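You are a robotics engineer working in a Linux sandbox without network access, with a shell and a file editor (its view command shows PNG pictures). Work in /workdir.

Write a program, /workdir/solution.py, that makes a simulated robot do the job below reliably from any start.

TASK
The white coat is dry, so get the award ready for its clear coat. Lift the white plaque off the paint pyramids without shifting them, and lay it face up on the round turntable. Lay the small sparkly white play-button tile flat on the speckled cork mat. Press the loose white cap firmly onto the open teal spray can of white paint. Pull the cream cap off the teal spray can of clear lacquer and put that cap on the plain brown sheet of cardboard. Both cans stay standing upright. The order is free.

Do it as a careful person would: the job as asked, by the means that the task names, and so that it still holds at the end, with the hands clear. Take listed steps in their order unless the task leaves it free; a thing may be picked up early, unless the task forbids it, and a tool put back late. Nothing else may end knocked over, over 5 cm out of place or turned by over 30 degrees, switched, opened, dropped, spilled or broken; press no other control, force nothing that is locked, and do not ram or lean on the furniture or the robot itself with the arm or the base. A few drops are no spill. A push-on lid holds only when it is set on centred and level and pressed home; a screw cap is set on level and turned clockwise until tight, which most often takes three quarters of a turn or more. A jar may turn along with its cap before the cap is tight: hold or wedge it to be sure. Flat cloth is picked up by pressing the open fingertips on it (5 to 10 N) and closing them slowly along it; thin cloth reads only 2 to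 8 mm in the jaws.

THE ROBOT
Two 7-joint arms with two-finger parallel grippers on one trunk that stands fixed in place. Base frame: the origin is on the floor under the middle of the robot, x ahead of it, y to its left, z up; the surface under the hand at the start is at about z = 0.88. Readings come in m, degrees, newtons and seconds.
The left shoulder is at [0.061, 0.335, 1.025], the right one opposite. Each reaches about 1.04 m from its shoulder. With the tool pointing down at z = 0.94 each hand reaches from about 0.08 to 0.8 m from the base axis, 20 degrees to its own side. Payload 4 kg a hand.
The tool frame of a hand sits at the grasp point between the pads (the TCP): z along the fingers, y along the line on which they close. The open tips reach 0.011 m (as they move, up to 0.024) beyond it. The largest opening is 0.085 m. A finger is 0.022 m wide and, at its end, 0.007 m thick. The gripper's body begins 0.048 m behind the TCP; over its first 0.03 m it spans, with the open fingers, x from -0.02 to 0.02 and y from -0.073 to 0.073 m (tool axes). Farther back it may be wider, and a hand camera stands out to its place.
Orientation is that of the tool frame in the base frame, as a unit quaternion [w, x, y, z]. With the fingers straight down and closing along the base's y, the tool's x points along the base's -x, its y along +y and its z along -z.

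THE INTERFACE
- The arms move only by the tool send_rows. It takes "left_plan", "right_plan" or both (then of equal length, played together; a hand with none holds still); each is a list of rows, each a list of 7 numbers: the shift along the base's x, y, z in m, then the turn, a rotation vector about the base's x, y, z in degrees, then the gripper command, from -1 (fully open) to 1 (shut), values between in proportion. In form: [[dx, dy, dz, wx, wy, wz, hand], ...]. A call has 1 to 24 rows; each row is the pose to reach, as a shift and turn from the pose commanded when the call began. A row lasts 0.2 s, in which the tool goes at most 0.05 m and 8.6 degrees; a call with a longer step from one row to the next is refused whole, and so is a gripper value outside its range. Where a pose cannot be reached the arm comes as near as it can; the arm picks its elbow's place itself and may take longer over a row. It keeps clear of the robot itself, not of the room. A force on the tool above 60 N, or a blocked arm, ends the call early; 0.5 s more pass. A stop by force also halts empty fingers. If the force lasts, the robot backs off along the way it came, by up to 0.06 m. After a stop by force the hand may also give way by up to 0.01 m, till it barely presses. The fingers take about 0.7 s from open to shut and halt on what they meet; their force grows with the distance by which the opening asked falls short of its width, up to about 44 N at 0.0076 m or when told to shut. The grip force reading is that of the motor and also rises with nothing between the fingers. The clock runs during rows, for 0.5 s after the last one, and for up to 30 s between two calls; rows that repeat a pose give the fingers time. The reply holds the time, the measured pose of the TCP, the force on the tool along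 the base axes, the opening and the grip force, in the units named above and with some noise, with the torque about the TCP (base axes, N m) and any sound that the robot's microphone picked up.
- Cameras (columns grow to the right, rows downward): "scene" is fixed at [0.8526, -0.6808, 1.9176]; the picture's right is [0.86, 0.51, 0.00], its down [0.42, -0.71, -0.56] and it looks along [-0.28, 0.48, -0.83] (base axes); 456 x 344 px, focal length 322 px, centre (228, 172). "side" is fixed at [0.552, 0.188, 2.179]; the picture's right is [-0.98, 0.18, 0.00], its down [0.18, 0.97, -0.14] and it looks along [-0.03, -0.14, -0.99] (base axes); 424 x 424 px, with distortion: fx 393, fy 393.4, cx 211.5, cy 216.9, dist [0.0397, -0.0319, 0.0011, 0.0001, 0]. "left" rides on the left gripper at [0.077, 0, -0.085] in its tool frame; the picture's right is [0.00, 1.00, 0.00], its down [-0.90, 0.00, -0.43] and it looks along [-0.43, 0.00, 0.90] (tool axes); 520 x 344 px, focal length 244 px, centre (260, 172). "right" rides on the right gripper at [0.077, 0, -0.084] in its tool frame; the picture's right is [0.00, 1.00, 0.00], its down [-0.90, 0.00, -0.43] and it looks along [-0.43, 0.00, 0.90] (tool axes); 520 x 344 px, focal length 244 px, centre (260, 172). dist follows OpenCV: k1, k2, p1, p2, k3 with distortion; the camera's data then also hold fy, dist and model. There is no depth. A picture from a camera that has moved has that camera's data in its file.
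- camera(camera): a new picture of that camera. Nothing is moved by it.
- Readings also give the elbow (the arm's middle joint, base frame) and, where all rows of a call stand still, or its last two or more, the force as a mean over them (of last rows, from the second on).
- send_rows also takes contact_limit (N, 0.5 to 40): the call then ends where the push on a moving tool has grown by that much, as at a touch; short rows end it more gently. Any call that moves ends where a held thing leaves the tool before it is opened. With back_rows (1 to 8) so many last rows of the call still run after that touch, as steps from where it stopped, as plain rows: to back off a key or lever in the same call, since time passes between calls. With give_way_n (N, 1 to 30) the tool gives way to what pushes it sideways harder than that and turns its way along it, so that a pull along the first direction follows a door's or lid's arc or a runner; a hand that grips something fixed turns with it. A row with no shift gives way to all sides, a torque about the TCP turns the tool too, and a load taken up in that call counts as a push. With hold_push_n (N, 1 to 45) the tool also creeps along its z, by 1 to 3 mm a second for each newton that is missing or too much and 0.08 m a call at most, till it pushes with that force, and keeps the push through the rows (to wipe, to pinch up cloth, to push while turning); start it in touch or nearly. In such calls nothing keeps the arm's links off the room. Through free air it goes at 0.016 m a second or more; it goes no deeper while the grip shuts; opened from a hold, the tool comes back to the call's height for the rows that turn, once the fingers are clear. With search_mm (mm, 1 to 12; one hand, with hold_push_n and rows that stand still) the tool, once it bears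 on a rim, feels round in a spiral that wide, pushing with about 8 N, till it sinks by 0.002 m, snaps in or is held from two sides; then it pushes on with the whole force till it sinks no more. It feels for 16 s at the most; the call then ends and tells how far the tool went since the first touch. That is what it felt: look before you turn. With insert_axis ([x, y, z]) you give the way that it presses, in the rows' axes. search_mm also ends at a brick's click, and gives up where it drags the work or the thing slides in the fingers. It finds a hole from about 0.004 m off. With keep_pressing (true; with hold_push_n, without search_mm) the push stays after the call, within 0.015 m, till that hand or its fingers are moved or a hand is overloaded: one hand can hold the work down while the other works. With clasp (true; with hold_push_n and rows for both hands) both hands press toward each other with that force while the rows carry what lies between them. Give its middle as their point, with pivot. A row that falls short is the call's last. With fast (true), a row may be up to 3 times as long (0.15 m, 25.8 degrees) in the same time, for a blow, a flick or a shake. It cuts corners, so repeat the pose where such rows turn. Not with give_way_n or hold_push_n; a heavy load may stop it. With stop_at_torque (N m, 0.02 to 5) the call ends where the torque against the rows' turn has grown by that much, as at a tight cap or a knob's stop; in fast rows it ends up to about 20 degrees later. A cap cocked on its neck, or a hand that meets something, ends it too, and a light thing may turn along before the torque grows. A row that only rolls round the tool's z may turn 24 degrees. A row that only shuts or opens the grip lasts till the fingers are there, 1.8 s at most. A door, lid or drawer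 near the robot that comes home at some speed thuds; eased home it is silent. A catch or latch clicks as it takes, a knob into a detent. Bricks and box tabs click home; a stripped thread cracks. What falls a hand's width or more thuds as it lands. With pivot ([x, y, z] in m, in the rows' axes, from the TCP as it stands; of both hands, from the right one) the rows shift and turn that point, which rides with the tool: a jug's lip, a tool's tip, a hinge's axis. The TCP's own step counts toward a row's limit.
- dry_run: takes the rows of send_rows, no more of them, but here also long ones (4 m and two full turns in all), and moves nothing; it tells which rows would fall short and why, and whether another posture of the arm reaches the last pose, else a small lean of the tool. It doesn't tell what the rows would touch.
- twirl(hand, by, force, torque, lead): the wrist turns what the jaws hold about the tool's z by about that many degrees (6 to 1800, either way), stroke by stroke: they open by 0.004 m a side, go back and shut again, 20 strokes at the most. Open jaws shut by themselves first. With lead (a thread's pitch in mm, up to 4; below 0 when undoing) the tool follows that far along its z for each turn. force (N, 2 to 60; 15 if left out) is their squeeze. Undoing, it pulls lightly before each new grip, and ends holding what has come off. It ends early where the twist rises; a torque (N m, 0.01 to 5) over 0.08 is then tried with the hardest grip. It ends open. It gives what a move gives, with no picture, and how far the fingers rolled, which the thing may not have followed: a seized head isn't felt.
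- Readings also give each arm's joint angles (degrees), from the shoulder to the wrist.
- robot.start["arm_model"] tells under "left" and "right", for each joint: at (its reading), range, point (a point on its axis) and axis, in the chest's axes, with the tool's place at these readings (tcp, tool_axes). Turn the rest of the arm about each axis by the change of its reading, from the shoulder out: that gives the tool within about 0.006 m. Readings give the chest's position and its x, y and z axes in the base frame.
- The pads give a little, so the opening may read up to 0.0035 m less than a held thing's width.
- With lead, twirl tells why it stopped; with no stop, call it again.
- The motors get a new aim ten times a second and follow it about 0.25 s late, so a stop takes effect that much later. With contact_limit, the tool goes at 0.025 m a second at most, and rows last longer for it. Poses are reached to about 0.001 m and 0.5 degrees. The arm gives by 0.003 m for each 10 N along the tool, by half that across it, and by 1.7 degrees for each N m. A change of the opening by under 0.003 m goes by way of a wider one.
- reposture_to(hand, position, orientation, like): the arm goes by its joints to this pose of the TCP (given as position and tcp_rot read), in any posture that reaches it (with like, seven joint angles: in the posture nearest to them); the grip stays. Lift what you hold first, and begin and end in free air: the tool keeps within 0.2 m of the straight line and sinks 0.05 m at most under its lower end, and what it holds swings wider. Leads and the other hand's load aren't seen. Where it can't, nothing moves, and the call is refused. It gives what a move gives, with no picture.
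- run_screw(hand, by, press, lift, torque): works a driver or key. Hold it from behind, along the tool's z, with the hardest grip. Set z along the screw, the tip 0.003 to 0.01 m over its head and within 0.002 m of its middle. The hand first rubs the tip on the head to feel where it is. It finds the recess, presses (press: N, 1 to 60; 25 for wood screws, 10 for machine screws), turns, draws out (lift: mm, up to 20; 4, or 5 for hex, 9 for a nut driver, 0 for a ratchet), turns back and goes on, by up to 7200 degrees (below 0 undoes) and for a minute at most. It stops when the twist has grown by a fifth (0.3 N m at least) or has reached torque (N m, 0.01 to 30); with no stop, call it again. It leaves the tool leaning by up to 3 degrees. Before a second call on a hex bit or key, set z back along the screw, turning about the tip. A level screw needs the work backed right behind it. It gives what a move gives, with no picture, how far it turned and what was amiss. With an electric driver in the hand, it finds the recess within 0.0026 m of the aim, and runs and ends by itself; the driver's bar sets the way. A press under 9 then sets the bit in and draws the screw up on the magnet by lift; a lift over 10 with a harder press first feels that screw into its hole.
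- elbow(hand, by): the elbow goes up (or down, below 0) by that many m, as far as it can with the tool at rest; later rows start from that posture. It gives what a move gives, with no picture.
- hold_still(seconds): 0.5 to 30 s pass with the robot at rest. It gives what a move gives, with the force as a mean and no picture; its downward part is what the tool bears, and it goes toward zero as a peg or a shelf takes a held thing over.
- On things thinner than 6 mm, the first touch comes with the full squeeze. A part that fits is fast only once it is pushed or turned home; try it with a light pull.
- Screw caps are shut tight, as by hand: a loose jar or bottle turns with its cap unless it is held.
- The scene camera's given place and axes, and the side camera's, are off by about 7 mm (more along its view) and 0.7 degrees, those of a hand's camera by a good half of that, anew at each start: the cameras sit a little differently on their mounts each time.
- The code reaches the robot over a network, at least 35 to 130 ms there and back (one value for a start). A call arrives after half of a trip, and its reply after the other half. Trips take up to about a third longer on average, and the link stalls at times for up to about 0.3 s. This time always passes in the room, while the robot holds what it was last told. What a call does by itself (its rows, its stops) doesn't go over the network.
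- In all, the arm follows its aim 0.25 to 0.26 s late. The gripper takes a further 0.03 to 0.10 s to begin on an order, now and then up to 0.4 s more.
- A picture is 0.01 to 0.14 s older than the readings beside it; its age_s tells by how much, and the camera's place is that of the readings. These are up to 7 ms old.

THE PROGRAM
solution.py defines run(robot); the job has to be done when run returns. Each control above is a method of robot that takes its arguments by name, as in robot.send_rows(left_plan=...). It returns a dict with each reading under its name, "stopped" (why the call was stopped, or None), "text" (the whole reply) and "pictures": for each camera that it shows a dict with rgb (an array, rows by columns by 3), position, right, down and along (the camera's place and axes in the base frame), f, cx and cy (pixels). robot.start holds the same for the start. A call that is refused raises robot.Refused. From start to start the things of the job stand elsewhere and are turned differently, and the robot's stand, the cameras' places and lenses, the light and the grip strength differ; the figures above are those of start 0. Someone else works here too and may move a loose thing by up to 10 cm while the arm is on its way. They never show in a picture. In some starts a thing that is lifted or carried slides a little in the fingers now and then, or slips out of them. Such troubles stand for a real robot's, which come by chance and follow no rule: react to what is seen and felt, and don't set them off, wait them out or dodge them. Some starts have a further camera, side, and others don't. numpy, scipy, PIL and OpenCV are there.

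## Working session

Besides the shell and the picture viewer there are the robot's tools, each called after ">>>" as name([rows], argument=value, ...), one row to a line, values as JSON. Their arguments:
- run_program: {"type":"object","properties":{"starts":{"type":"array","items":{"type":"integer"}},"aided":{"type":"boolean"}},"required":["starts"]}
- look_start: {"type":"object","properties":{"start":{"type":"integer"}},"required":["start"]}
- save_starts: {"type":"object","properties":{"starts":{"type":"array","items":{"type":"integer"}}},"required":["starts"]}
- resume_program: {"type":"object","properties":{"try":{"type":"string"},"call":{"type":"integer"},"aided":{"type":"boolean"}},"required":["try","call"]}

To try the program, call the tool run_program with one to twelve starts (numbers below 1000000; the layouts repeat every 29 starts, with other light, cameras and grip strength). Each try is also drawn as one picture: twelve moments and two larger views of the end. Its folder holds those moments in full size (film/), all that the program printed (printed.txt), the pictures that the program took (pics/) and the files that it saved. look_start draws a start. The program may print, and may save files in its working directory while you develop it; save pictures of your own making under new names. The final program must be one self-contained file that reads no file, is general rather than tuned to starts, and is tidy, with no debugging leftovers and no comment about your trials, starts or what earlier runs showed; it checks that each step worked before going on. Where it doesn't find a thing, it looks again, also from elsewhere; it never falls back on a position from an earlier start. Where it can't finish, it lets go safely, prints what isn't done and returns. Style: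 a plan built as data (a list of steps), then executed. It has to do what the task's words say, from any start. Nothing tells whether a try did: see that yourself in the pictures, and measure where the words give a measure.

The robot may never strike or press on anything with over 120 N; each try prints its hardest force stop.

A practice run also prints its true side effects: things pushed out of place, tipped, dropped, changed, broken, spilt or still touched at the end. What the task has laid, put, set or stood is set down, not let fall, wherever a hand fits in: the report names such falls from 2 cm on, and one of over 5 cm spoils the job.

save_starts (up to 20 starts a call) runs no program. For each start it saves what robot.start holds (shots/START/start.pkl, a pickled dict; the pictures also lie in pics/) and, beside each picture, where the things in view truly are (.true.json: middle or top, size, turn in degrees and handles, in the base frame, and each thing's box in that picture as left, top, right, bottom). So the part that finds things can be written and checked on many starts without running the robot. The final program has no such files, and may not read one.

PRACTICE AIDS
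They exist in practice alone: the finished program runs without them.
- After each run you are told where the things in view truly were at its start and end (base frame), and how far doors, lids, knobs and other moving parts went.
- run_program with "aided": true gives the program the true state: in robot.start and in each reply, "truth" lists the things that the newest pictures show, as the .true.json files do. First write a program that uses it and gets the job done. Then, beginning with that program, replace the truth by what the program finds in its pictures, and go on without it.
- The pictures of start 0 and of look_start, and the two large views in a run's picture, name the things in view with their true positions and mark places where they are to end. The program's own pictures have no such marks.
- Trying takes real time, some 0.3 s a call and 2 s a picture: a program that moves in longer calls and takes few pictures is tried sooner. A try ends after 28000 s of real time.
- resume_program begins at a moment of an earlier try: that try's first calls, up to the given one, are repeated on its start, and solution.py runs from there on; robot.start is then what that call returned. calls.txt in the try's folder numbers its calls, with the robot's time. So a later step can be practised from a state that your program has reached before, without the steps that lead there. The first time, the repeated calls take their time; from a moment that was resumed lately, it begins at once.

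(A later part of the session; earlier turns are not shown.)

View /workdir/dev/m.png

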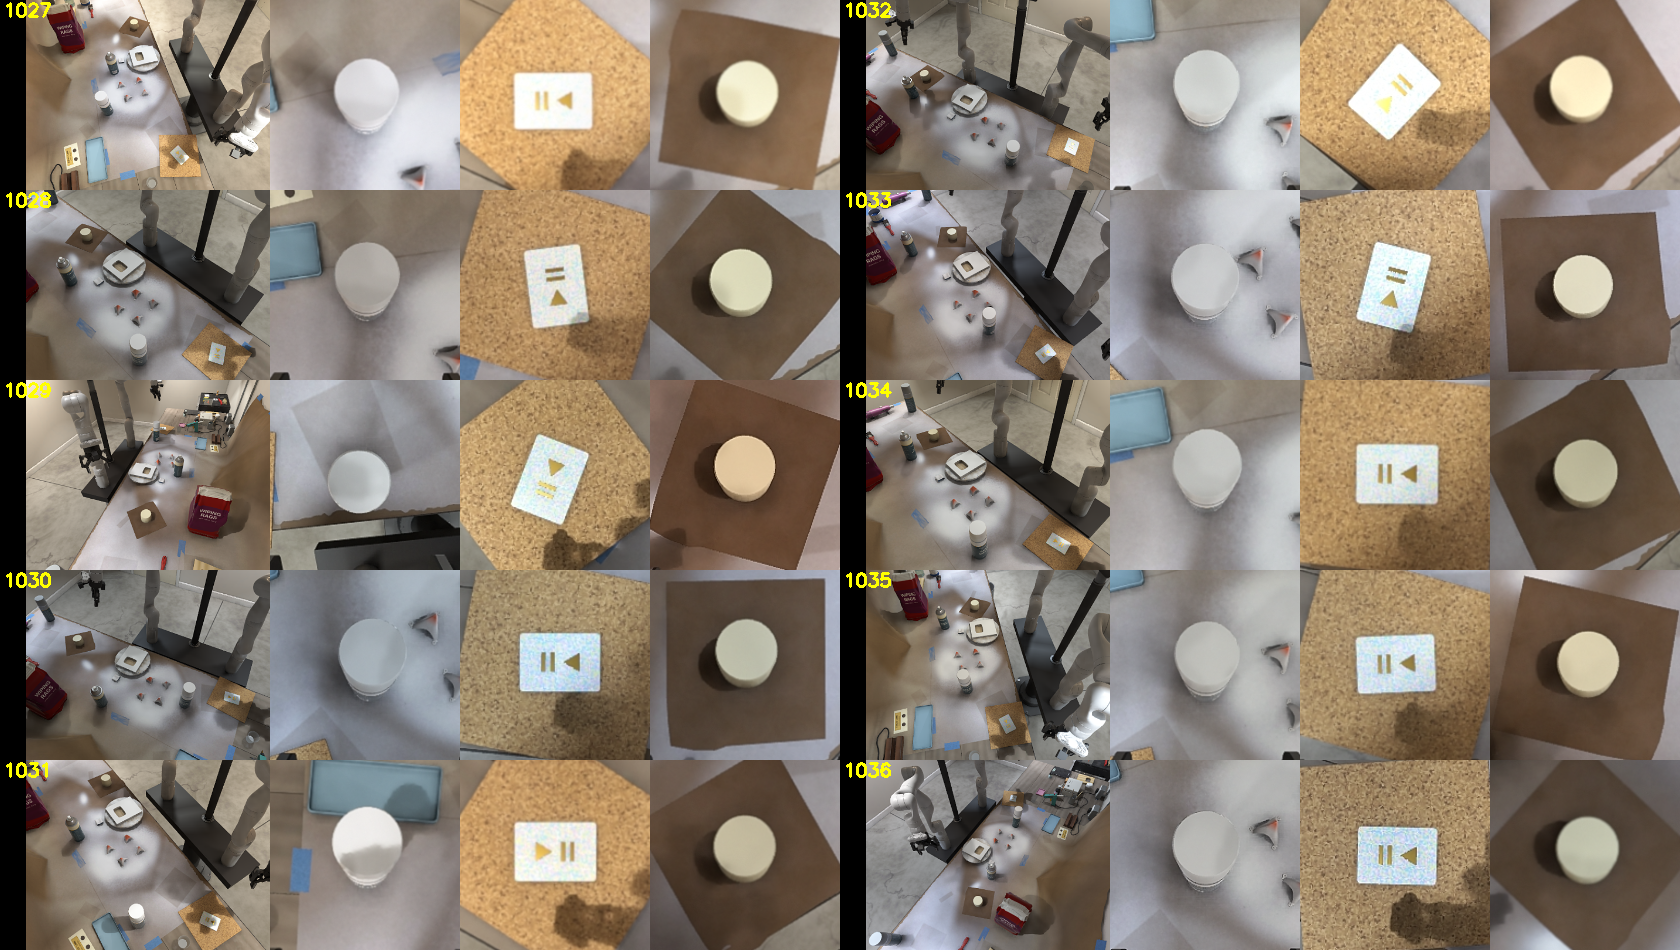

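>>> run_program(starts=[1037,1038,1039,1040,1041,1042,1043,1044,1045,1046,1047,1048])

```text
start 1037: the program ran to its end; ended at 305 s after 187 calls; force stops 0; side effects: none; picture: runs/030_start1037/film.png
truly, at the start (base frame, m): painted plaque middle [0.539, 0.027, 0.936], turned -90.0 degrees; turntable top [0.41, -0.2, 0.909], turned -90.0 degrees; opal play button middle [0.332, 0.15, 0.883], turned 123.0 degrees; cork mat top [0.367, 0.54, 0.885], turned 100.0 degrees; white paint spray can middle [0.57, 0.37, 0.97], turned 38.0 degrees; lacquer spray can middle [0.643, -0.372, 0.97], turned -38.0 degrees; cardboard scrap middle [0.522, -0.537, 0.881], turned 9.0 degrees; spray can cap middle [0.39, 0.25, 0.905], turned -90.0 degrees; turntable plate middle [0.41, -0.2, 0.902], turned to 0.0 degrees (shut 0.0, open 360.0); paint pyramid middle [0.493, -0.035, 0.903], turned -79.0 degrees; paint pyramid middle [0.476, 0.07, 0.903], turned -91.0 degrees; paint pyramid middle [0.598, 0.08, 0.903], turned -52.0 degrees; paint pyramid middle [0.617, -0.034, 0.903], turned -82.0 degrees; used tape loop middle [0.571, -0.234, 0.888], turned -95.0 degrees; spray can cap middle [0.643, -0.372, 1.061], turned -38.0 degrees; cork mat middle [0.367, 0.54, 0.882], turned 102.0 degrees
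truly, at the end (base frame, m): painted plaque middle [0.409, -0.199, 0.918], turned -90.0 degrees; turntable top [0.41, -0.2, 0.909], turned -90.0 degrees; opal play button middle [0.365, 0.541, 0.888], turned 124.0 degrees; cork mat top [0.367, 0.54, 0.885], turned 100.0 degrees; white paint spray can middle [0.57, 0.37, 0.97], turned 38.0 degrees; lacquer spray can middle [0.643, -0.372, 0.97], turned -38.0 degrees; cardboard scrap middle [0.522, -0.537, 0.881], turned 9.0 degrees; cork mat middle [0.367, 0.54, 0.882], turned 102.0 degrees; spray can cap middle [0.523, -0.537, 0.906], turned -43.0 degrees; spray can cap middle [0.57, 0.37, 1.061], turned -87.0 degrees; mixing cup middle [0.575, 0.615, 0.908], turned -90.0 degrees
truly, parts that move: turntable plate turns from 0 (shut) to 360 (open) degrees: 0 at the start, -0.4 to 0 on the way, -0.4 at the end; white paint nozzle slides from 0 (shut) to 3 (open) mm: -0 at the start, -0 to -0 on the way, -0 at the end; glue gun trigger slides from 0 (shut) to 10 (open) mm: -0 at the start, -0 to -0 on the way, -0 at the end; lacquer nozzle slides from 0 (shut) to 3 (open) mm: -0 at the start, -0 to -0 on the way, -0 at the end
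Done: press the white cap onto the can of white paint
Done: lay the tile on the cork mat
Done: lay the plaque on the turntable
Done: pull the cream cap off the can of lacquer
Done: put the cream cap on the cardboard
Done: leave the can of lacquer standing in its place

start 1038: the program ran to its end; ended at 417 s after 291 calls; force stops 0; side effects: none; picture: runs/030_start1038/film.png
truly, at the start (base frame, m): painted plaque middle [0.489, -0.073, 0.936], turned -90.0 degrees; turntable top [0.36, -0.3, 0.909], turned -90.0 degrees; opal play button middle [0.3, 0.06, 0.883], turned -11.0 degrees; cork mat top [0.42, 0.36, 0.885], turned -92.0 degrees; white paint spray can middle [0.604, 0.137, 0.97], turned 52.0 degrees; lacquer spray can middle [0.596, -0.597, 0.97], turned -134.0 degrees; cardboard scrap middle [0.322, -0.624, 0.881], turned 59.0 degrees; white paint nozzle middle [0.604, 0.137, 1.072], slid to -0.0 (shut 0.0, open 0.003); spray can cap middle [0.34, 0.15, 0.905], turned -90.0 degrees; turntable plate middle [0.36, -0.3, 0.902], turned to 0.0 degrees (shut 0.0, open 360.0); paint pyramid middle [0.426, -0.03, 0.903], turned -91.0 degrees; paint pyramid middle [0.443, -0.135, 0.903], turned -79.0 degrees; used tape loop middle [0.521, -0.334, 0.888], turned -95.0 degrees; paint pyramid middle [0.548, -0.02, 0.903], turned -52.0 degrees; paint pyramid middle [0.567, -0.134, 0.903], turned -82.0 degrees; cork mat middle [0.42, 0.36, 0.882], turned -90.0 degrees
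truly, at the end (base frame, m): painted plaque middle [0.36, -0.299, 0.918], turned -90.0 degrees; turntable top [0.36, -0.3, 0.909], turned -90.0 degrees; opal play button middle [0.422, 0.36, 0.888], turned -11.0 degrees; cork mat top [0.42, 0.36, 0.885], turned -92.0 degrees; white paint spray can middle [0.605, 0.138, 0.97], turned 50.0 degrees; lacquer spray can middle [0.598, -0.598, 0.97], turned -134.0 degrees; cardboard scrap middle [0.322, -0.624, 0.881], turned 59.0 degrees; spray can cap middle [0.322, -0.622, 0.906], turned -141.0 degrees; lacquer nozzle middle [0.598, -0.598, 1.072], slid to -0.0 (shut 0.0, open 0.003); mixing cup middle [0.525, 0.515, 0.908], turned -90.0 degrees; resin mould middle [0.54, 0.675, 0.888], turned -90.0 degrees; cork mat middle [0.42, 0.36, 0.882], turned -90.0 degrees; turntable plate middle [0.36, -0.3, 0.902], turned to 0.2 degrees (shut 0.0, open 360.0)
truly, parts that move: white paint nozzle slides from 0 (shut) to 3 (open) mm: -0 at the start, -0 to -0 on the way, -0 at the end; turntable plate turns from 0 (shut) to 360 (open) degrees: 0 at the start, 0 to 0.2 on the way, 0.2 at the end; glue gun switch slides from 0 (shut) to 8 (open) mm: 0 at the start, 0 to 0 on the way, 0 at the end; glue gun trigger slides from 0 (shut) to 10 (open) mm: -0 at the start, -0 to -0 on the way, -0 at the end; lacquer nozzle slides from 0 (shut) to 3 (open) mm: -0 at the start, -0 to -0 on the way, -0 at the end
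Trouble: the tile has slipped from the fingers.
Done: press the white cap onto the can of white paint
Done: lay the tile on the cork mat
Done: lay the plaque on the turntable
Done: pull the cream cap off the can of lacquer
Done: put the cream cap on the cardboard
Done: leave the can of lacquer standing in its place

start 1039: the program ran to its end; ended at 272 s after 190 calls; force stops 0; side effects: none; picture: runs/030_start1039/film.png
truly, at the start (base frame, m): painted plaque middle [0.439, 0.077, 0.936], turned -90.0 degrees; turntable top [0.31, -0.15, 0.909], turned -90.0 degrees; opal play button middle [0.289, 0.177, 0.883], turned 88.0 degrees; cork mat top [0.274, 0.587, 0.885], turned -101.0 degrees; white paint spray can middle [0.611, 0.389, 0.97], turned -92.0 degrees; lacquer spray can middle [0.615, -0.495, 0.97], turned -168.0 degrees; cardboard scrap middle [0.389, -0.602, 0.881], turned -10.0 degrees; white paint nozzle middle [0.611, 0.389, 1.072], slid to -0.0 (shut 0.0, open 0.003); paint pyramid middle [0.517, 0.016, 0.903], turned -82.0 degrees; paint pyramid middle [0.393, 0.015, 0.903], turned -79.0 degrees; paint pyramid middle [0.376, 0.12, 0.903], turned -91.0 degrees; spray can cap middle [0.29, 0.3, 0.905], turned -90.0 degrees; paint pyramid middle [0.498, 0.13, 0.903], turned -52.0 degrees; used tape loop middle [0.471, -0.184, 0.888], turned -95.0 degrees; turntable plate middle [0.31, -0.15, 0.902], turned to 0.0 degrees (shut 0.0, open 360.0)
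truly, at the end (base frame, m): painted plaque middle [0.31, -0.15, 0.918], turned -90.0 degrees; turntable top [0.31, -0.15, 0.909], turned -90.0 degrees; opal play button middle [0.275, 0.587, 0.888], turned 140.0 degrees; cork mat top [0.274, 0.587, 0.885], turned -101.0 degrees; white paint spray can middle [0.611, 0.389, 0.97], turned -92.0 degrees; lacquer spray can middle [0.616, -0.495, 0.97], turned -167.0 degrees; cardboard scrap middle [0.389, -0.602, 0.881], turned -10.0 degrees; spray can cap middle [0.39, -0.601, 0.906], turned -160.0 degrees; cork mat middle [0.274, 0.587, 0.882], turned -99.0 degrees; mixing cup middle [0.475, 0.665, 0.908], turned -90.0 degrees; white paint nozzle middle [0.611, 0.389, 1.072], slid to -0.0 (shut 0.0, open 0.003); spray can cap middle [0.611, 0.389, 1.061], turned -75.0 degrees; grey primer spray can middle [0.235, -0.95, 0.97], turned -75.0 degrees; resin mould middle [0.49, 0.825, 0.888], turned -90.0 degrees; hot glue gun middle [0.625, 0.715, 0.949], turned 180.0 degrees
truly, parts that move: white paint nozzle slides from 0 (shut) to 3 (open) mm: -0 at the start, -0 to -0 on the way, -0 at the end; turntable plate turns from 0 (shut) to 360 (open) degrees: 0 at the start, 0 to 0.1 on the way, 0.1 at the end; glue gun switch slides from 0 (shut) to 8 (open) mm: 0 at the start, 0 to 0 on the way, 0 at the end; glue gun trigger slides from 0 (shut) to 10 (open) mm: -0 at the start, -0 to -0 on the way, -0 at the end; lacquer nozzle slides from 0 (shut) to 3 (open) mm: -0 at the start, -0 to -0 on the way, -0 at the end
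Done: press the white cap onto the can of white paint
Done: lay the tile on the cork mat
Done: lay the plaque on the turntable
Done: pull the cream cap off the can of lacquer
Done: put the cream cap on the cardboard
Done: leave the can of lacquer standing in its place

start 1040: the program ran to its end; ended at 276 s after 190 calls; force stops 0; side effects: none; picture: runs/030_start1040/film.png
truly, at the start (base frame, m): painted plaque middle [0.539, -0.023, 0.936], turned -90.0 degrees; turntable top [0.41, -0.25, 0.909], turned -90.0 degrees; opal play button middle [0.347, 0.094, 0.883], turned 118.0 degrees; cork mat top [0.47, 0.41, 0.885], turned -92.0 degrees; white paint spray can middle [0.568, 0.173, 0.97], turned 163.0 degrees; lacquer spray can middle [0.794, -0.251, 0.97], turned 90.0 degrees; cardboard scrap middle [0.388, -0.556, 0.881], turned 50.0 degrees; white paint nozzle middle [0.568, 0.173, 1.072], slid to -0.0 (shut 0.0, open 0.003); paint pyramid middle [0.493, -0.085, 0.903], turned -79.0 degrees; turntable plate middle [0.41, -0.25, 0.902], turned to 0.0 degrees (shut 0.0, open 360.0); paint pyramid middle [0.476, 0.02, 0.903], turned -91.0 degrees; spray can cap middle [0.39, 0.2, 0.905], turned -90.0 degrees; paint pyramid middle [0.617, -0.084, 0.903], turned -82.0 degrees; paint pyramid middle [0.598, 0.03, 0.903], turned -52.0 degrees; used tape loop middle [0.571, -0.284, 0.888], turned -95.0 degrees; cork mat middle [0.47, 0.41, 0.882], turned -90.0 degrees
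truly, at the end (base frame, m): painted plaque middle [0.411, -0.251, 0.918], turned -90.0 degrees; turntable top [0.41, -0.25, 0.909], turned -90.0 degrees; opal play button middle [0.471, 0.411, 0.888], turned 118.0 degrees; cork mat top [0.47, 0.41, 0.885], turned -92.0 degrees; white paint spray can middle [0.568, 0.174, 0.97], turned 163.0 degrees; lacquer spray can middle [0.794, -0.251, 0.97], turned 90.0 degrees; cardboard scrap middle [0.388, -0.556, 0.881], turned 50.0 degrees; spray can cap middle [0.389, -0.555, 0.906], turned 111.0 degrees; mixing cup middle [0.575, 0.565, 0.908], turned -90.0 degrees; cork mat middle [0.47, 0.41, 0.882], turned -90.0 degrees
truly, parts that move: white paint nozzle slides from 0 (shut) to 3 (open) mm: -0 at the start, -0 to -0 on the way, -0 at the end; turntable plate turns from 0 (shut) to 360 (open) degrees: 0 at the start, -0.1 to 0 on the way, -0 at the end; glue gun switch slides from 0 (shut) to 8 (open) mm: 0 at the start, 0 to 0 on the way, 0 at the end; lacquer nozzle slides from 0 (shut) to 3 (open) mm: -0 at the start, -0 to -0 on the way, -0 at the end
Done: press the white cap onto the can of white paint
Done: lay the tile on the cork mat
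Done: lay the plaque on the turntable
Done: pull the cream cap off the can of lacquer
Done: put the cream cap on the cardboard
Done: leave the can of lacquer standing in its place

start 1041: the program ran to its end; ended at 368 s after 261 calls; force stops 0; side effects: none; picture: runs/030_start1041/film.png
truly, at the start (base frame, m): painted plaque middle [0.589, -0.023, 0.936], turned -90.0 degrees; turntable top [0.46, -0.25, 0.909], turned -90.0 degrees; opal play button middle [0.426, 0.1, 0.883], turned 60.0 degrees; cork mat top [0.483, 0.364, 0.885], turned 175.0 degrees; white paint spray can middle [0.72, 0.208, 0.97], turned -171.0 degrees; lacquer spray can middle [0.651, -0.625, 0.97], turned -36.0 degrees; cardboard scrap middle [0.463, -0.677, 0.881], turned -5.0 degrees; spray can cap middle [0.44, 0.2, 0.905], turned -90.0 degrees; turntable plate middle [0.46, -0.25, 0.902], turned to 0.0 degrees (shut 0.0, open 360.0); paint pyramid middle [0.526, 0.02, 0.903], turned -91.0 degrees; paint pyramid middle [0.543, -0.085, 0.903], turned -79.0 degrees; white paint nozzle middle [0.72, 0.208, 1.072], slid to -0.0 (shut 0.0, open 0.003); paint pyramid middle [0.648, 0.03, 0.903], turned -52.0 degrees; cork mat middle [0.483, 0.364, 0.882], turned 177.0 degrees; used tape loop middle [0.621, -0.284, 0.888], turned -95.0 degrees; paint pyramid middle [0.667, -0.084, 0.903], turned -82.0 degrees
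truly, at the end (base frame, m): painted plaque middle [0.459, -0.251, 0.918], turned -90.0 degrees; turntable top [0.46, -0.25, 0.909], turned -90.0 degrees; opal play button middle [0.483, 0.365, 0.888], turned 94.0 degrees; cork mat top [0.483, 0.364, 0.885], turned 175.0 degrees; white paint spray can middle [0.72, 0.208, 0.97], turned -171.0 degrees; lacquer spray can middle [0.651, -0.625, 0.97], turned -35.0 degrees; cardboard scrap middle [0.463, -0.677, 0.881], turned -5.0 degrees; spray can cap middle [0.465, -0.677, 0.906], turned -28.0 degrees; cork mat middle [0.483, 0.364, 0.882], turned 177.0 degrees; mixing cup middle [0.625, 0.565, 0.908], turned -90.0 degrees
truly, parts that move: turntable plate turns from 0 (shut) to 360 (open) degrees: 0 at the start, 0 to 0 on the way, -0 at the end; white paint nozzle slides from 0 (shut) to 3 (open) mm: -0 at the start, -0 to -0 on the way, -0 at the end; glue gun switch slides from 0 (shut) to 8 (open) mm: 0 at the start, 0 to 0 on the way, 0 at the end; lacquer nozzle slides from 0 (shut) to 3 (open) mm: -0 at the start, -0 to -0 on the way, -0 at the end
Done: press the white cap onto the can of white paint
Done: lay the tile on the cork mat
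Done: lay the plaque on the turntable
Done: pull the cream cap off the can of lacquer
Done: put the cream cap on the cardboard
Done: leave the can of lacquer standing in its place

start 1042: the program ran to its end; ended at 391 s after 275 calls; force stops 0; side effects: none; picture: runs/030_start1042/film.png
truly, at the start (base frame, m): painted plaque middle [0.589, -0.023, 0.936], turned -90.0 degrees; turntable top [0.46, -0.25, 0.909], turned -90.0 degrees; opal play button middle [0.377, 0.102, 0.883], turned -150.0 degrees; cork mat top [0.574, 0.387, 0.885], turned -85.0 degrees; white paint spray can middle [0.61, 0.186, 0.97], turned 13.0 degrees; lacquer spray can middle [0.621, -0.499, 0.97], turned 54.0 degrees; cardboard scrap middle [0.417, -0.517, 0.881], turned -107.0 degrees; white paint nozzle middle [0.61, 0.186, 1.072], slid to -0.0 (shut 0.0, open 0.003); spray can cap middle [0.44, 0.2, 0.905], turned -90.0 degrees; paint pyramid middle [0.526, 0.02, 0.903], turned -91.0 degrees; turntable plate middle [0.46, -0.25, 0.902], turned to 0.0 degrees (shut 0.0, open 360.0); paint pyramid middle [0.543, -0.085, 0.903], turned -79.0 degrees; paint pyramid middle [0.648, 0.03, 0.903], turned -52.0 degrees; paint pyramid middle [0.667, -0.084, 0.903], turned -82.0 degrees
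truly, at the end (base frame, m): painted plaque middle [0.461, -0.251, 0.918], turned -90.0 degrees; turntable top [0.46, -0.25, 0.909], turned -90.0 degrees; opal play button middle [0.573, 0.386, 0.888], turned -150.0 degrees; cork mat top [0.574, 0.387, 0.885], turned -85.0 degrees; white paint spray can middle [0.61, 0.186, 0.97], turned 13.0 degrees; lacquer spray can middle [0.622, -0.5, 0.97], turned 53.0 degrees; cardboard scrap middle [0.417, -0.517, 0.881], turned -107.0 degrees; spray can cap middle [0.417, -0.517, 0.906], turned 56.0 degrees; lacquer nozzle middle [0.622, -0.5, 1.072], slid to -0.0 (shut 0.0, open 0.003); mixing cup middle [0.625, 0.565, 0.908], turned -90.0 degrees
truly, parts that move: white paint nozzle slides from 0 (shut) to 3 (open) mm: -0 at the start, -0 to -0 on the way, -0 at the end; turntable plate turns from 0 (shut) to 360 (open) degrees: 0 at the start, 0 to 0 on the way, 0 at the end; glue gun trigger slides from 0 (shut) to 10 (open) mm: -0 at the start, -0 to -0 on the way, -0 at the end; lacquer nozzle slides from 0 (shut) to 3 (open) mm: -0 at the start, -0 to -0 on the way, -0 at the end
Trouble: the tile has slipped from the fingers.
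Done: press the white cap onto the can of white paint
Done: lay the tile on the cork mat
Done: lay the plaque on the turntable
Done: pull the cream cap off the can of lacquer
Done: put the cream cap on the cardboard
Done: leave the can of lacquer standing in its place

start 1043: the program ran to its end; ended at 456 s after 319 calls; force stops 0; side effects: none; picture: runs/030_start1043/film.png
truly, at the start (base frame, m): painted plaque middle [0.489, -0.073, 0.936], turned -90.0 degrees; turntable top [0.36, -0.3, 0.909], turned -90.0 degrees; opal play button middle [0.262, 0.049, 0.883], turned -13.0 degrees; cork mat top [0.33, 0.459, 0.885], turned 1.0 degrees; white paint spray can middle [0.449, 0.128, 0.97], turned 75.0 degrees; lacquer spray can middle [0.672, -0.626, 0.97], turned -44.0 degrees; cardboard scrap middle [0.428, -0.683, 0.881], turned -106.0 degrees; white paint nozzle middle [0.449, 0.128, 1.072], slid to -0.0 (shut 0.0, open 0.003); spray can cap middle [0.34, 0.15, 0.905], turned -90.0 degrees; turntable plate middle [0.36, -0.3, 0.902], turned to 0.0 degrees (shut 0.0, open 360.0); paint pyramid middle [0.443, -0.135, 0.903], turned -79.0 degrees; paint pyramid middle [0.426, -0.03, 0.903], turned -91.0 degrees; used tape loop middle [0.521, -0.334, 0.888], turned -95.0 degrees; paint pyramid middle [0.567, -0.134, 0.903], turned -82.0 degrees; paint pyramid middle [0.548, -0.02, 0.903], turned -52.0 degrees; cork mat middle [0.33, 0.459, 0.882], turned 3.0 degrees
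truly, at the end (base frame, m): painted plaque middle [0.36, -0.299, 0.918], turned -90.0 degrees; turntable top [0.36, -0.3, 0.909], turned -90.0 degrees; opal play button middle [0.331, 0.46, 0.888], turned -13.0 degrees; cork mat top [0.33, 0.459, 0.885], turned 1.0 degrees; white paint spray can middle [0.449, 0.128, 0.97], turned 75.0 degrees; lacquer spray can middle [0.674, -0.627, 0.97], turned -36.0 degrees; cardboard scrap middle [0.428, -0.683, 0.881], turned -106.0 degrees; spray can cap middle [0.429, -0.685, 0.906], turned -41.0 degrees; cork mat middle [0.33, 0.459, 0.882], turned 3.0 degrees; mixing cup middle [0.525, 0.515, 0.908], turned -90.0 degrees; lacquer nozzle middle [0.674, -0.627, 1.072], slid to -0.0 (shut 0.0, open 0.003); resin mould middle [0.54, 0.675, 0.888], turned -90.0 degrees; turntable plate middle [0.36, -0.3, 0.902], turned to 0.3 degrees (shut 0.0, open 360.0)
truly, parts that move: white paint nozzle slides from 0 (shut) to 3 (open) mm: -0 at the start, -0 to -0 on the way, -0 at the end; turntable plate turns from 0 (shut) to 360 (open) degrees: 0 at the start, 0 to 0.3 on the way, 0.3 at the end; glue gun switch slides from 0 (shut) to 8 (open) mm: 0 at the start, 0 to 0 on the way, 0 at the end; lacquer nozzle slides from 0 (shut) to 3 (open) mm: -0 at the start, -0 to -0 on the way, -0 at the end
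Trouble: the tile has slipped from the fingers.
Trouble: the lacquer can has slid down onto the table.
Done: press the white cap onto the can of white paint
Done: lay the tile on the cork mat
Done: lay the plaque on the turntable
Done: pull the cream cap off the can of lacquer
Done: put the cream cap on the cardboard
Done: leave the can of lacquer standing in its place

start 1044: the program ran to its end; ended at 333 s after 220 calls; force stops 0; side effects: none; picture: runs/030_start1044/film.png
truly, at the start (base frame, m): painted plaque middle [0.589, -0.023, 0.936], turned -90.0 degrees; turntable top [0.46, -0.25, 0.909], turned -90.0 degrees; opal play button middle [0.39, 0.07, 0.883], turned -90.0 degrees; cork mat top [0.437, 0.451, 0.885], turned 84.0 degrees; white paint spray can middle [0.705, 0.265, 0.97], turned -105.0 degrees; lacquer spray can middle [0.848, -0.271, 0.97], turned 62.0 degrees; cardboard scrap middle [0.433, -0.489, 0.881], turned 158.0 degrees; spray can cap middle [0.44, 0.2, 0.905], turned -90.0 degrees; turntable plate middle [0.46, -0.25, 0.902], turned to 0.0 degrees (shut 0.0, open 360.0); paint pyramid middle [0.543, -0.085, 0.903], turned -79.0 degrees; paint pyramid middle [0.526, 0.02, 0.903], turned -91.0 degrees; white paint nozzle middle [0.705, 0.265, 1.072], slid to -0.0 (shut 0.0, open 0.003); paint pyramid middle [0.667, -0.084, 0.903], turned -82.0 degrees; used tape loop middle [0.621, -0.284, 0.888], turned -95.0 degrees; cork mat middle [0.437, 0.451, 0.882], turned 85.0 degrees; paint pyramid middle [0.648, 0.03, 0.903], turned -52.0 degrees
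truly, at the end (base frame, m): painted plaque middle [0.459, -0.251, 0.918], turned -90.0 degrees; turntable top [0.46, -0.25, 0.909], turned -90.0 degrees; opal play button middle [0.437, 0.45, 0.888], turned -73.0 degrees; cork mat top [0.437, 0.451, 0.885], turned 84.0 degrees; white paint spray can middle [0.705, 0.265, 0.97], turned -105.0 degrees; lacquer spray can middle [0.848, -0.271, 0.97], turned 63.0 degrees; cardboard scrap middle [0.433, -0.489, 0.881], turned 158.0 degrees; spray can cap middle [0.436, -0.496, 0.906], turned 22.0 degrees; cork mat middle [0.437, 0.451, 0.882], turned 85.0 degrees; mixing cup middle [0.625, 0.565, 0.908], turned -90.0 degrees
truly, parts that move: turntable plate turns from 0 (shut) to 360 (open) degrees: 0 at the start, 0 to 0.3 on the way, 0.1 at the end; white paint nozzle slides from 0 (shut) to 3 (open) mm: -0 at the start, -0 to -0 on the way, -0 at the end; glue gun trigger slides from 0 (shut) to 10 (open) mm: -0 at the start, -0 to -0 on the way, -0 at the end; lacquer nozzle slides from 0 (shut) to 3 (open) mm: -0 at the start, -0 to -0 on the way, -0 at the end
Trouble: the tile has slipped from the fingers.
Done: press the white cap onto the can of white paint
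Done: lay the tile on the cork mat
Done: lay the plaque on the turntable
Done: pull the cream cap off the can of lacquer
Done: put the cream cap on the cardboard
Done: leave the can of lacquer standing in its place

start 1045: the program ran to its end; ended at 280 s after 185 calls; force stops 0; side effects: none; picture: runs/030_start1045/film.png
truly, at the start (base frame, m): painted plaque middle [0.539, 0.027, 0.936], turned -90.0 degrees; turntable top [0.41, -0.2, 0.909], turned -90.0 degrees; opal play button middle [0.374, 0.151, 0.883], turned 101.0 degrees; cork mat top [0.411, 0.504, 0.885], turned 0.0 degrees; white paint spray can middle [0.618, 0.269, 0.97], turned -99.0 degrees; lacquer spray can middle [0.668, -0.277, 0.97], turned -1.0 degrees; cardboard scrap middle [0.489, -0.617, 0.881], turned -70.0 degrees; white paint nozzle middle [0.618, 0.269, 1.072], slid to -0.0 (shut 0.0, open 0.003); spray can cap middle [0.39, 0.25, 0.905], turned -90.0 degrees; paint pyramid middle [0.493, -0.035, 0.903], turned -79.0 degrees; turntable plate middle [0.41, -0.2, 0.902], turned to 0.0 degrees (shut 0.0, open 360.0); paint pyramid middle [0.476, 0.07, 0.903], turned -91.0 degrees; paint pyramid middle [0.617, -0.034, 0.903], turned -82.0 degrees; spray can cap middle [0.668, -0.277, 1.061], turned -1.0 degrees; cork mat middle [0.411, 0.504, 0.882], turned 2.0 degrees; paint pyramid middle [0.598, 0.08, 0.903], turned -52.0 degrees
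truly, at the end (base frame, m): painted plaque middle [0.411, -0.199, 0.918], turned -90.0 degrees; turntable top [0.41, -0.2, 0.909], turned -90.0 degrees; opal play button middle [0.411, 0.504, 0.888], turned 115.0 degrees; cork mat top [0.411, 0.504, 0.885], turned 0.0 degrees; white paint spray can middle [0.618, 0.269, 0.97], turned -99.0 degrees; lacquer spray can middle [0.667, -0.278, 0.97], turned -2.0 degrees; cardboard scrap middle [0.489, -0.617, 0.881], turned -70.0 degrees; spray can cap middle [0.49, -0.619, 0.906], turned 4.0 degrees; cork mat middle [0.411, 0.504, 0.882], turned 2.0 degrees; mixing cup middle [0.575, 0.615, 0.908], turned -90.0 degrees
truly, parts that move: white paint nozzle slides from 0 (shut) to 3 (open) mm: -0 at the start, -0 to -0 on the way, -0 at the end; turntable plate turns from 0 (shut) to 360 (open) degrees: 0 at the start, -0.1 to 0 on the way, -0.1 at the end; lacquer nozzle slides from 0 (shut) to 3 (open) mm: -0 at the start, -0 to -0 on the way, -0 at the end
Done: press the white cap onto the can of white paint
Done: lay the tile on the cork mat
Done: lay the plaque on the turntable
Done: pull the cream cap off the can of lacquer
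Done: put the cream cap on the cardboard
Done: leave the can of lacquer standing in its place

start 1046: the program ran to its end; ended at 289 s after 189 calls; force stops 0; side effects: none; picture: runs/030_start1046/film.png
truly, at the start (base frame, m): painted plaque middle [0.539, -0.023, 0.936], turned -90.0 degrees; turntable top [0.41, -0.25, 0.909], turned -90.0 degrees; opal play button middle [0.361, 0.097, 0.883], turned 7.0 degrees; cork mat top [0.499, 0.366, 0.885], turned -89.0 degrees; white paint spray can middle [0.751, 0.115, 0.97], turned 95.0 degrees; lacquer spray can middle [0.794, -0.326, 0.97], turned 172.0 degrees; cardboard scrap middle [0.435, -0.563, 0.881], turned 114.0 degrees; spray can cap middle [0.39, 0.2, 0.905], turned -90.0 degrees; turntable plate middle [0.41, -0.25, 0.902], turned to 0.0 degrees (shut 0.0, open 360.0); paint pyramid middle [0.493, -0.085, 0.903], turned -79.0 degrees; paint pyramid middle [0.476, 0.02, 0.903], turned -91.0 degrees; paint pyramid middle [0.598, 0.03, 0.903], turned -52.0 degrees; paint pyramid middle [0.617, -0.084, 0.903], turned -82.0 degrees; used tape loop middle [0.571, -0.283, 0.888], turned -95.0 degrees; cork mat middle [0.499, 0.366, 0.882], turned -87.0 degrees; white paint nozzle middle [0.751, 0.115, 1.072], slid to -0.0 (shut 0.0, open 0.003)
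truly, at the end (base frame, m): painted plaque middle [0.41, -0.25, 0.918], turned -90.0 degrees; turntable top [0.41, -0.25, 0.909], turned -90.0 degrees; opal play button middle [0.499, 0.366, 0.888], turned 7.0 degrees; cork mat top [0.499, 0.366, 0.885], turned -89.0 degrees; white paint spray can middle [0.751, 0.115, 0.97], turned 95.0 degrees; lacquer spray can middle [0.794, -0.326, 0.97], turned 172.0 degrees; cardboard scrap middle [0.435, -0.563, 0.881], turned 114.0 degrees; spray can cap middle [0.435, -0.56, 0.906], turned 170.0 degrees; mixing cup middle [0.575, 0.565, 0.908], turned -90.0 degrees; cork mat middle [0.499, 0.366, 0.882], turned -87.0 degrees
truly, parts that move: turntable plate turns from 0 (shut) to 360 (open) degrees: 0 at the start, 0 to 0.1 on the way, 0.1 at the end; white paint nozzle slides from 0 (shut) to 3 (open) mm: -0 at the start, -0 to -0 on the way, -0 at the end; glue gun switch slides from 0 (shut) to 8 (open) mm: 0 at the start, 0 to 0 on the way, 0 at the end; lacquer nozzle slides from 0 (shut) to 3 (open) mm: -0 at the start, -0 to -0 on the way, -0 at the end
Done: press the white cap onto the can of white paint
Done: lay the tile on the cork mat
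Done: lay the plaque on the turntable
Done: pull the cream cap off the can of lacquer
Done: put the cream cap on the cardboard
Done: leave the can of lacquer standing in its place

start 1047: the program ran to its end; ended at 277 s after 188 calls; force stops 0; side effects: none; picture: runs/030_start1047/film.png
truly, at the start (base frame, m): painted plaque middle [0.539, -0.023, 0.936], turned -90.0 degrees; turntable top [0.41, -0.25, 0.909], turned -90.0 degrees; opal play button middle [0.524, 0.139, 0.883], turned 6.0 degrees; cork mat top [0.407, 0.429, 0.885], turned -86.0 degrees; white paint spray can middle [0.624, 0.298, 0.97], turned 25.0 degrees; lacquer spray can middle [0.762, -0.325, 0.97], turned 71.0 degrees; cardboard scrap middle [0.511, -0.533, 0.881], turned 15.0 degrees; white paint nozzle middle [0.624, 0.298, 1.072], slid to -0.0 (shut 0.0, open 0.003); spray can cap middle [0.39, 0.2, 0.905], turned -90.0 degrees; paint pyramid middle [0.493, -0.085, 0.903], turned -79.0 degrees; turntable plate middle [0.41, -0.25, 0.902], turned to 0.0 degrees (shut 0.0, open 360.0); paint pyramid middle [0.476, 0.02, 0.903], turned -91.0 degrees; cork mat middle [0.407, 0.429, 0.882], turned -84.0 degrees; paint pyramid middle [0.617, -0.084, 0.903], turned -82.0 degrees; paint pyramid middle [0.598, 0.03, 0.903], turned -52.0 degrees; used tape loop middle [0.571, -0.283, 0.888], turned -95.0 degrees
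truly, at the end (base frame, m): painted plaque middle [0.411, -0.249, 0.918], turned -90.0 degrees; turntable top [0.41, -0.25, 0.909], turned -89.0 degrees; opal play button middle [0.408, 0.429, 0.888], turned 6.0 degrees; cork mat top [0.407, 0.429, 0.885], turned -86.0 degrees; white paint spray can middle [0.624, 0.298, 0.97], turned 25.0 degrees; lacquer spray can middle [0.763, -0.324, 0.97], turned 72.0 degrees; cardboard scrap middle [0.511, -0.533, 0.881], turned 15.0 degrees; spray can cap middle [0.514, -0.531, 0.906], turned 76.0 degrees; cork mat middle [0.407, 0.429, 0.882], turned -84.0 degrees; mixing cup middle [0.575, 0.565, 0.908], turned -90.0 degrees
truly, parts that move: white paint nozzle slides from 0 (shut) to 3 (open) mm: -0 at the start, -0 to -0 on the way, -0 at the end; turntable plate turns from 0 (shut) to 360 (open) degrees: 0 at the start, 0 to 0.5 on the way, 0.5 at the end; glue gun switch slides from 0 (shut) to 8 (open) mm: 0 at the start, 0 to 0 on the way, 0 at the end; glue gun trigger slides from 0 (shut) to 10 (open) mm: -0 at the start, -0 to -0 on the way, -0 at the end; lacquer nozzle slides from 0 (shut) to 3 (open) mm: -0 at the start, -0 to -0 on the way, -0 at the end
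Done: press the white cap onto the can of white paint
Done: lay the tile on the cork mat
Done: lay the plaque on the turntable
Done: pull the cream cap off the can of lacquer
Done: put the cream cap on the cardboard
Done: leave the can of lacquer standing in its place

start 1048: the program ran to its end; ended at 420 s after 265 calls; force stops 0; side effects: none; picture: runs/030_start1048/film.png
truly, at the start (base frame, m): painted plaque middle [0.489, -0.023, 0.936], turned -90.0 degrees; turntable top [0.36, -0.25, 0.909], turned -90.0 degrees; opal play button middle [0.256, 0.071, 0.883], turned 6.0 degrees; cork mat top [0.335, 0.466, 0.885], turned 179.0 degrees; white paint spray can middle [0.521, 0.37, 0.97], turned -6.0 degrees; lacquer spray can middle [0.524, -0.46, 0.97], turned 41.0 degrees; cardboard scrap middle [0.363, -0.486, 0.881], turned -90.0 degrees; white paint nozzle middle [0.521, 0.37, 1.072], slid to -0.0 (shut 0.0, open 0.003); spray can cap middle [0.34, 0.2, 0.905], turned -90.0 degrees; paint pyramid middle [0.443, -0.085, 0.903], turned -79.0 degrees; turntable plate middle [0.36, -0.25, 0.902], turned to 0.0 degrees (shut 0.0, open 360.0); paint pyramid middle [0.426, 0.02, 0.903], turned -91.0 degrees; paint pyramid middle [0.567, -0.084, 0.903], turned -82.0 degrees; paint pyramid middle [0.548, 0.03, 0.903], turned -52.0 degrees; cork mat middle [0.335, 0.466, 0.882], turned -180.0 degrees; used tape loop middle [0.521, -0.284, 0.888], turned -95.0 degrees
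truly, at the end (base frame, m): painted plaque middle [0.36, -0.249, 0.918], turned -90.0 degrees; turntable top [0.36, -0.25, 0.909], turned -90.0 degrees; opal play button middle [0.336, 0.466, 0.888], turned 115.0 degrees; cork mat top [0.335, 0.466, 0.885], turned 179.0 degrees; white paint spray can middle [0.52, 0.37, 0.97], turned -6.0 degrees; lacquer spray can middle [0.525, -0.46, 0.97], turned 42.0 degrees; cardboard scrap middle [0.363, -0.486, 0.881], turned -90.0 degrees; lacquer nozzle middle [0.525, -0.46, 1.072], slid to -0.0 (shut 0.0, open 0.003); spray can cap middle [0.363, -0.487, 0.906], turned 25.0 degrees; white paint nozzle middle [0.52, 0.37, 1.072], slid to -0.0 (shut 0.0, open 0.003); spray can cap middle [0.52, 0.37, 1.061], turned -89.0 degrees; cork mat middle [0.335, 0.466, 0.882], turned -180.0 degrees; mixing cup middle [0.525, 0.565, 0.908], turned -90.0 degrees; resin mould middle [0.54, 0.725, 0.888], turned -90.0 degrees; glue gun switch middle [0.693, 0.615, 1.001], slid to 0.0 (shut 0.0, open 0.008)
truly, parts that move: white paint nozzle slides from 0 (shut) to 3 (open) mm: -0 at the start, -0 to -0 on the way, -0 at the end; turntable plate turns from 0 (shut) to 360 (open) degrees: 0 at the start, 0 to 0.1 on the way, 0.1 at the end; glue gun switch slides from 0 (shut) to 8 (open) mm: 0 at the start, 0 to 0 on the way, 0 at the end; glue gun trigger slides from 0 (shut) to 10 (open) mm: -0 at the start, -0 to -0 on the way, -0 at the end; lacquer nozzle slides from 0 (shut) to 3 (open) mm: -0 at the start, -0 to -0 on the way, -0 at the end
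Trouble: the tile has slipped from the fingers.
Trouble: the cream cap has slipped from the fingers.
Done: press the white cap onto the can of white paint
Done: lay the tile on the cork mat
Done: lay the plaque on the turntable
Done: pull the cream cap off the can of lacquer
Done: put the cream cap on the cardboard
Done: leave the can of lacquer standing in its place
```

```bash
cd /workdir/dev; python3 endcheck.py "[('030_start%d'%s,a,b,c,0) for s,a,b,c in [(1037,(.57,.37),(.367,.54),(.522,-.537)),(1038,(.604,.137),(.42,.36),(.322,-.624)),(1039,(.611,.389),(.274,.587),(.389,-.602)),(1040,(.568,.173),(.47,.41),(.388,-.556)),(1041,(.72,.208),(.483,.364),(.463,-.677)),(1042,(.61,.186),(.574,.387),(.417,-.517)),(1043,(.449,.128),(.33,.459),(.428,-.683)),(1044,(.705,.265),(.437,.451),(.433,-.489)),(1045,(.618,.269),(.411,.504),(.489,-.617)),(1046,(.751,.115),(.499,.366),(.435,-.563)),(1047,(.624,.298),(.407,.429),(.511,-.533)),(1048,(.521,.37),(.335,.466),(.363,-.486))]]"; cd /workdir; md5sum solution.py dev/final_v2.py runs/029_start1027/solution.py runs/030_start1048/solution.py; grep -n "#" solution.py | grep -v "^[0-9]*:# ---" | cut -c1-130; grep -c -i "truth\|open(\|pickle" solution.py; echo "tries with a slip or slide:"; grep -l Trouble runs/029_*/printed.txt runs/030_*/printed.txt | wc -l; cat runs/029_*/printed.txt runs/030_*/printed.txt | grep -v "^Done" | sort | uniq -c
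```

```text
066d0e83e810483ce5f5ba2ad5677d9a  solution.py
066d0e83e810483ce5f5ba2ad5677d9a  dev/final_v2.py
066d0e83e810483ce5f5ba2ad5677d9a  runs/029_start1027/solution.py
066d0e83e810483ce5f5ba2ad5677d9a  runs/030_start1048/solution.py
225:    # What the arm can reach, and the room that it takes.
288:    # Motion.
503:# Colours, as logarithms: red over blue, their mean over green, brightness and speckle.
1259:    CAP_LIFT = 0.045  # So high, the fingertips cannot drag a cap that has slid down to the table.
1275:    # Looking.
1336:    # Taking.
1413:    # Setting down.
1519:    # Grasps.
1586:    # Parts of steps.
1724:    # The steps.
1812:    # What is to hold after them.
1829:    # Working through the plan.
0
tries with a slip or slide:
8
      1 Trouble: the cream cap has slipped from the fingers.
      1 Trouble: the lacquer can has slid down onto the table.
      7 Trouble: the tile has slipped from the fingers.
      1 Trouble: the white cap has slipped from the fingers.
```

View /workdir/dev/m.png

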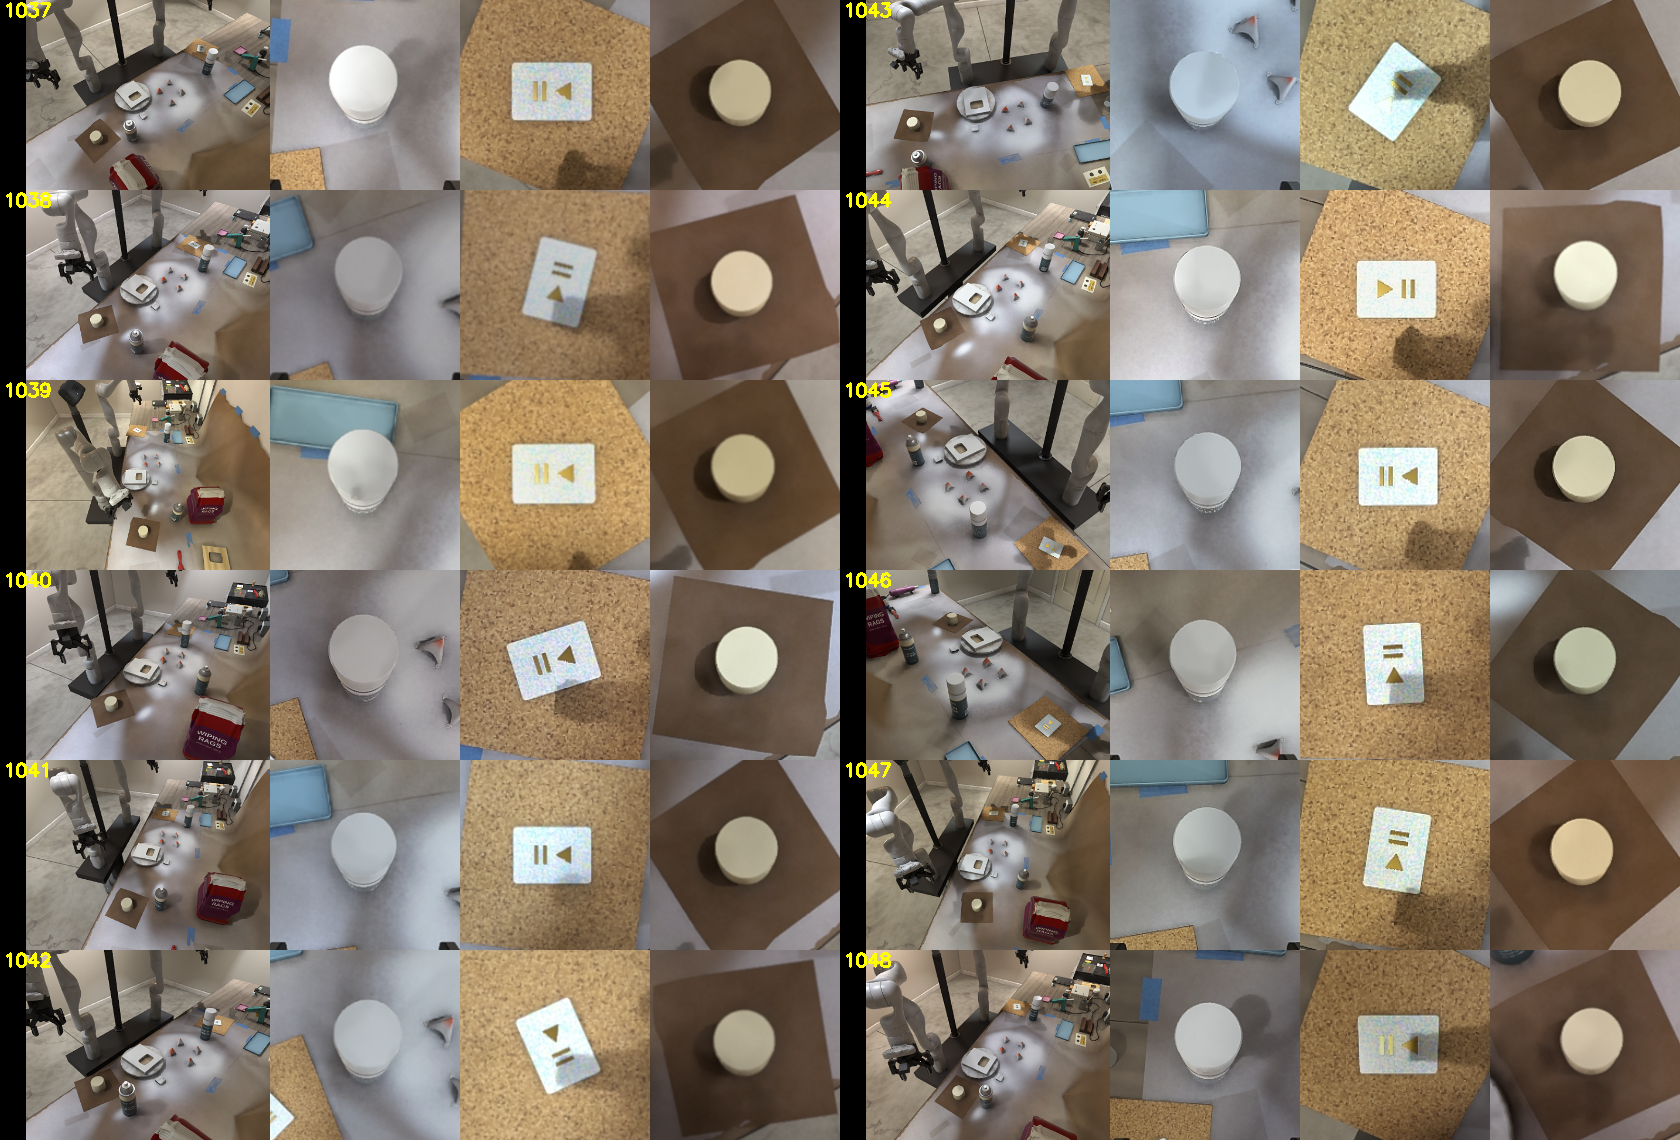

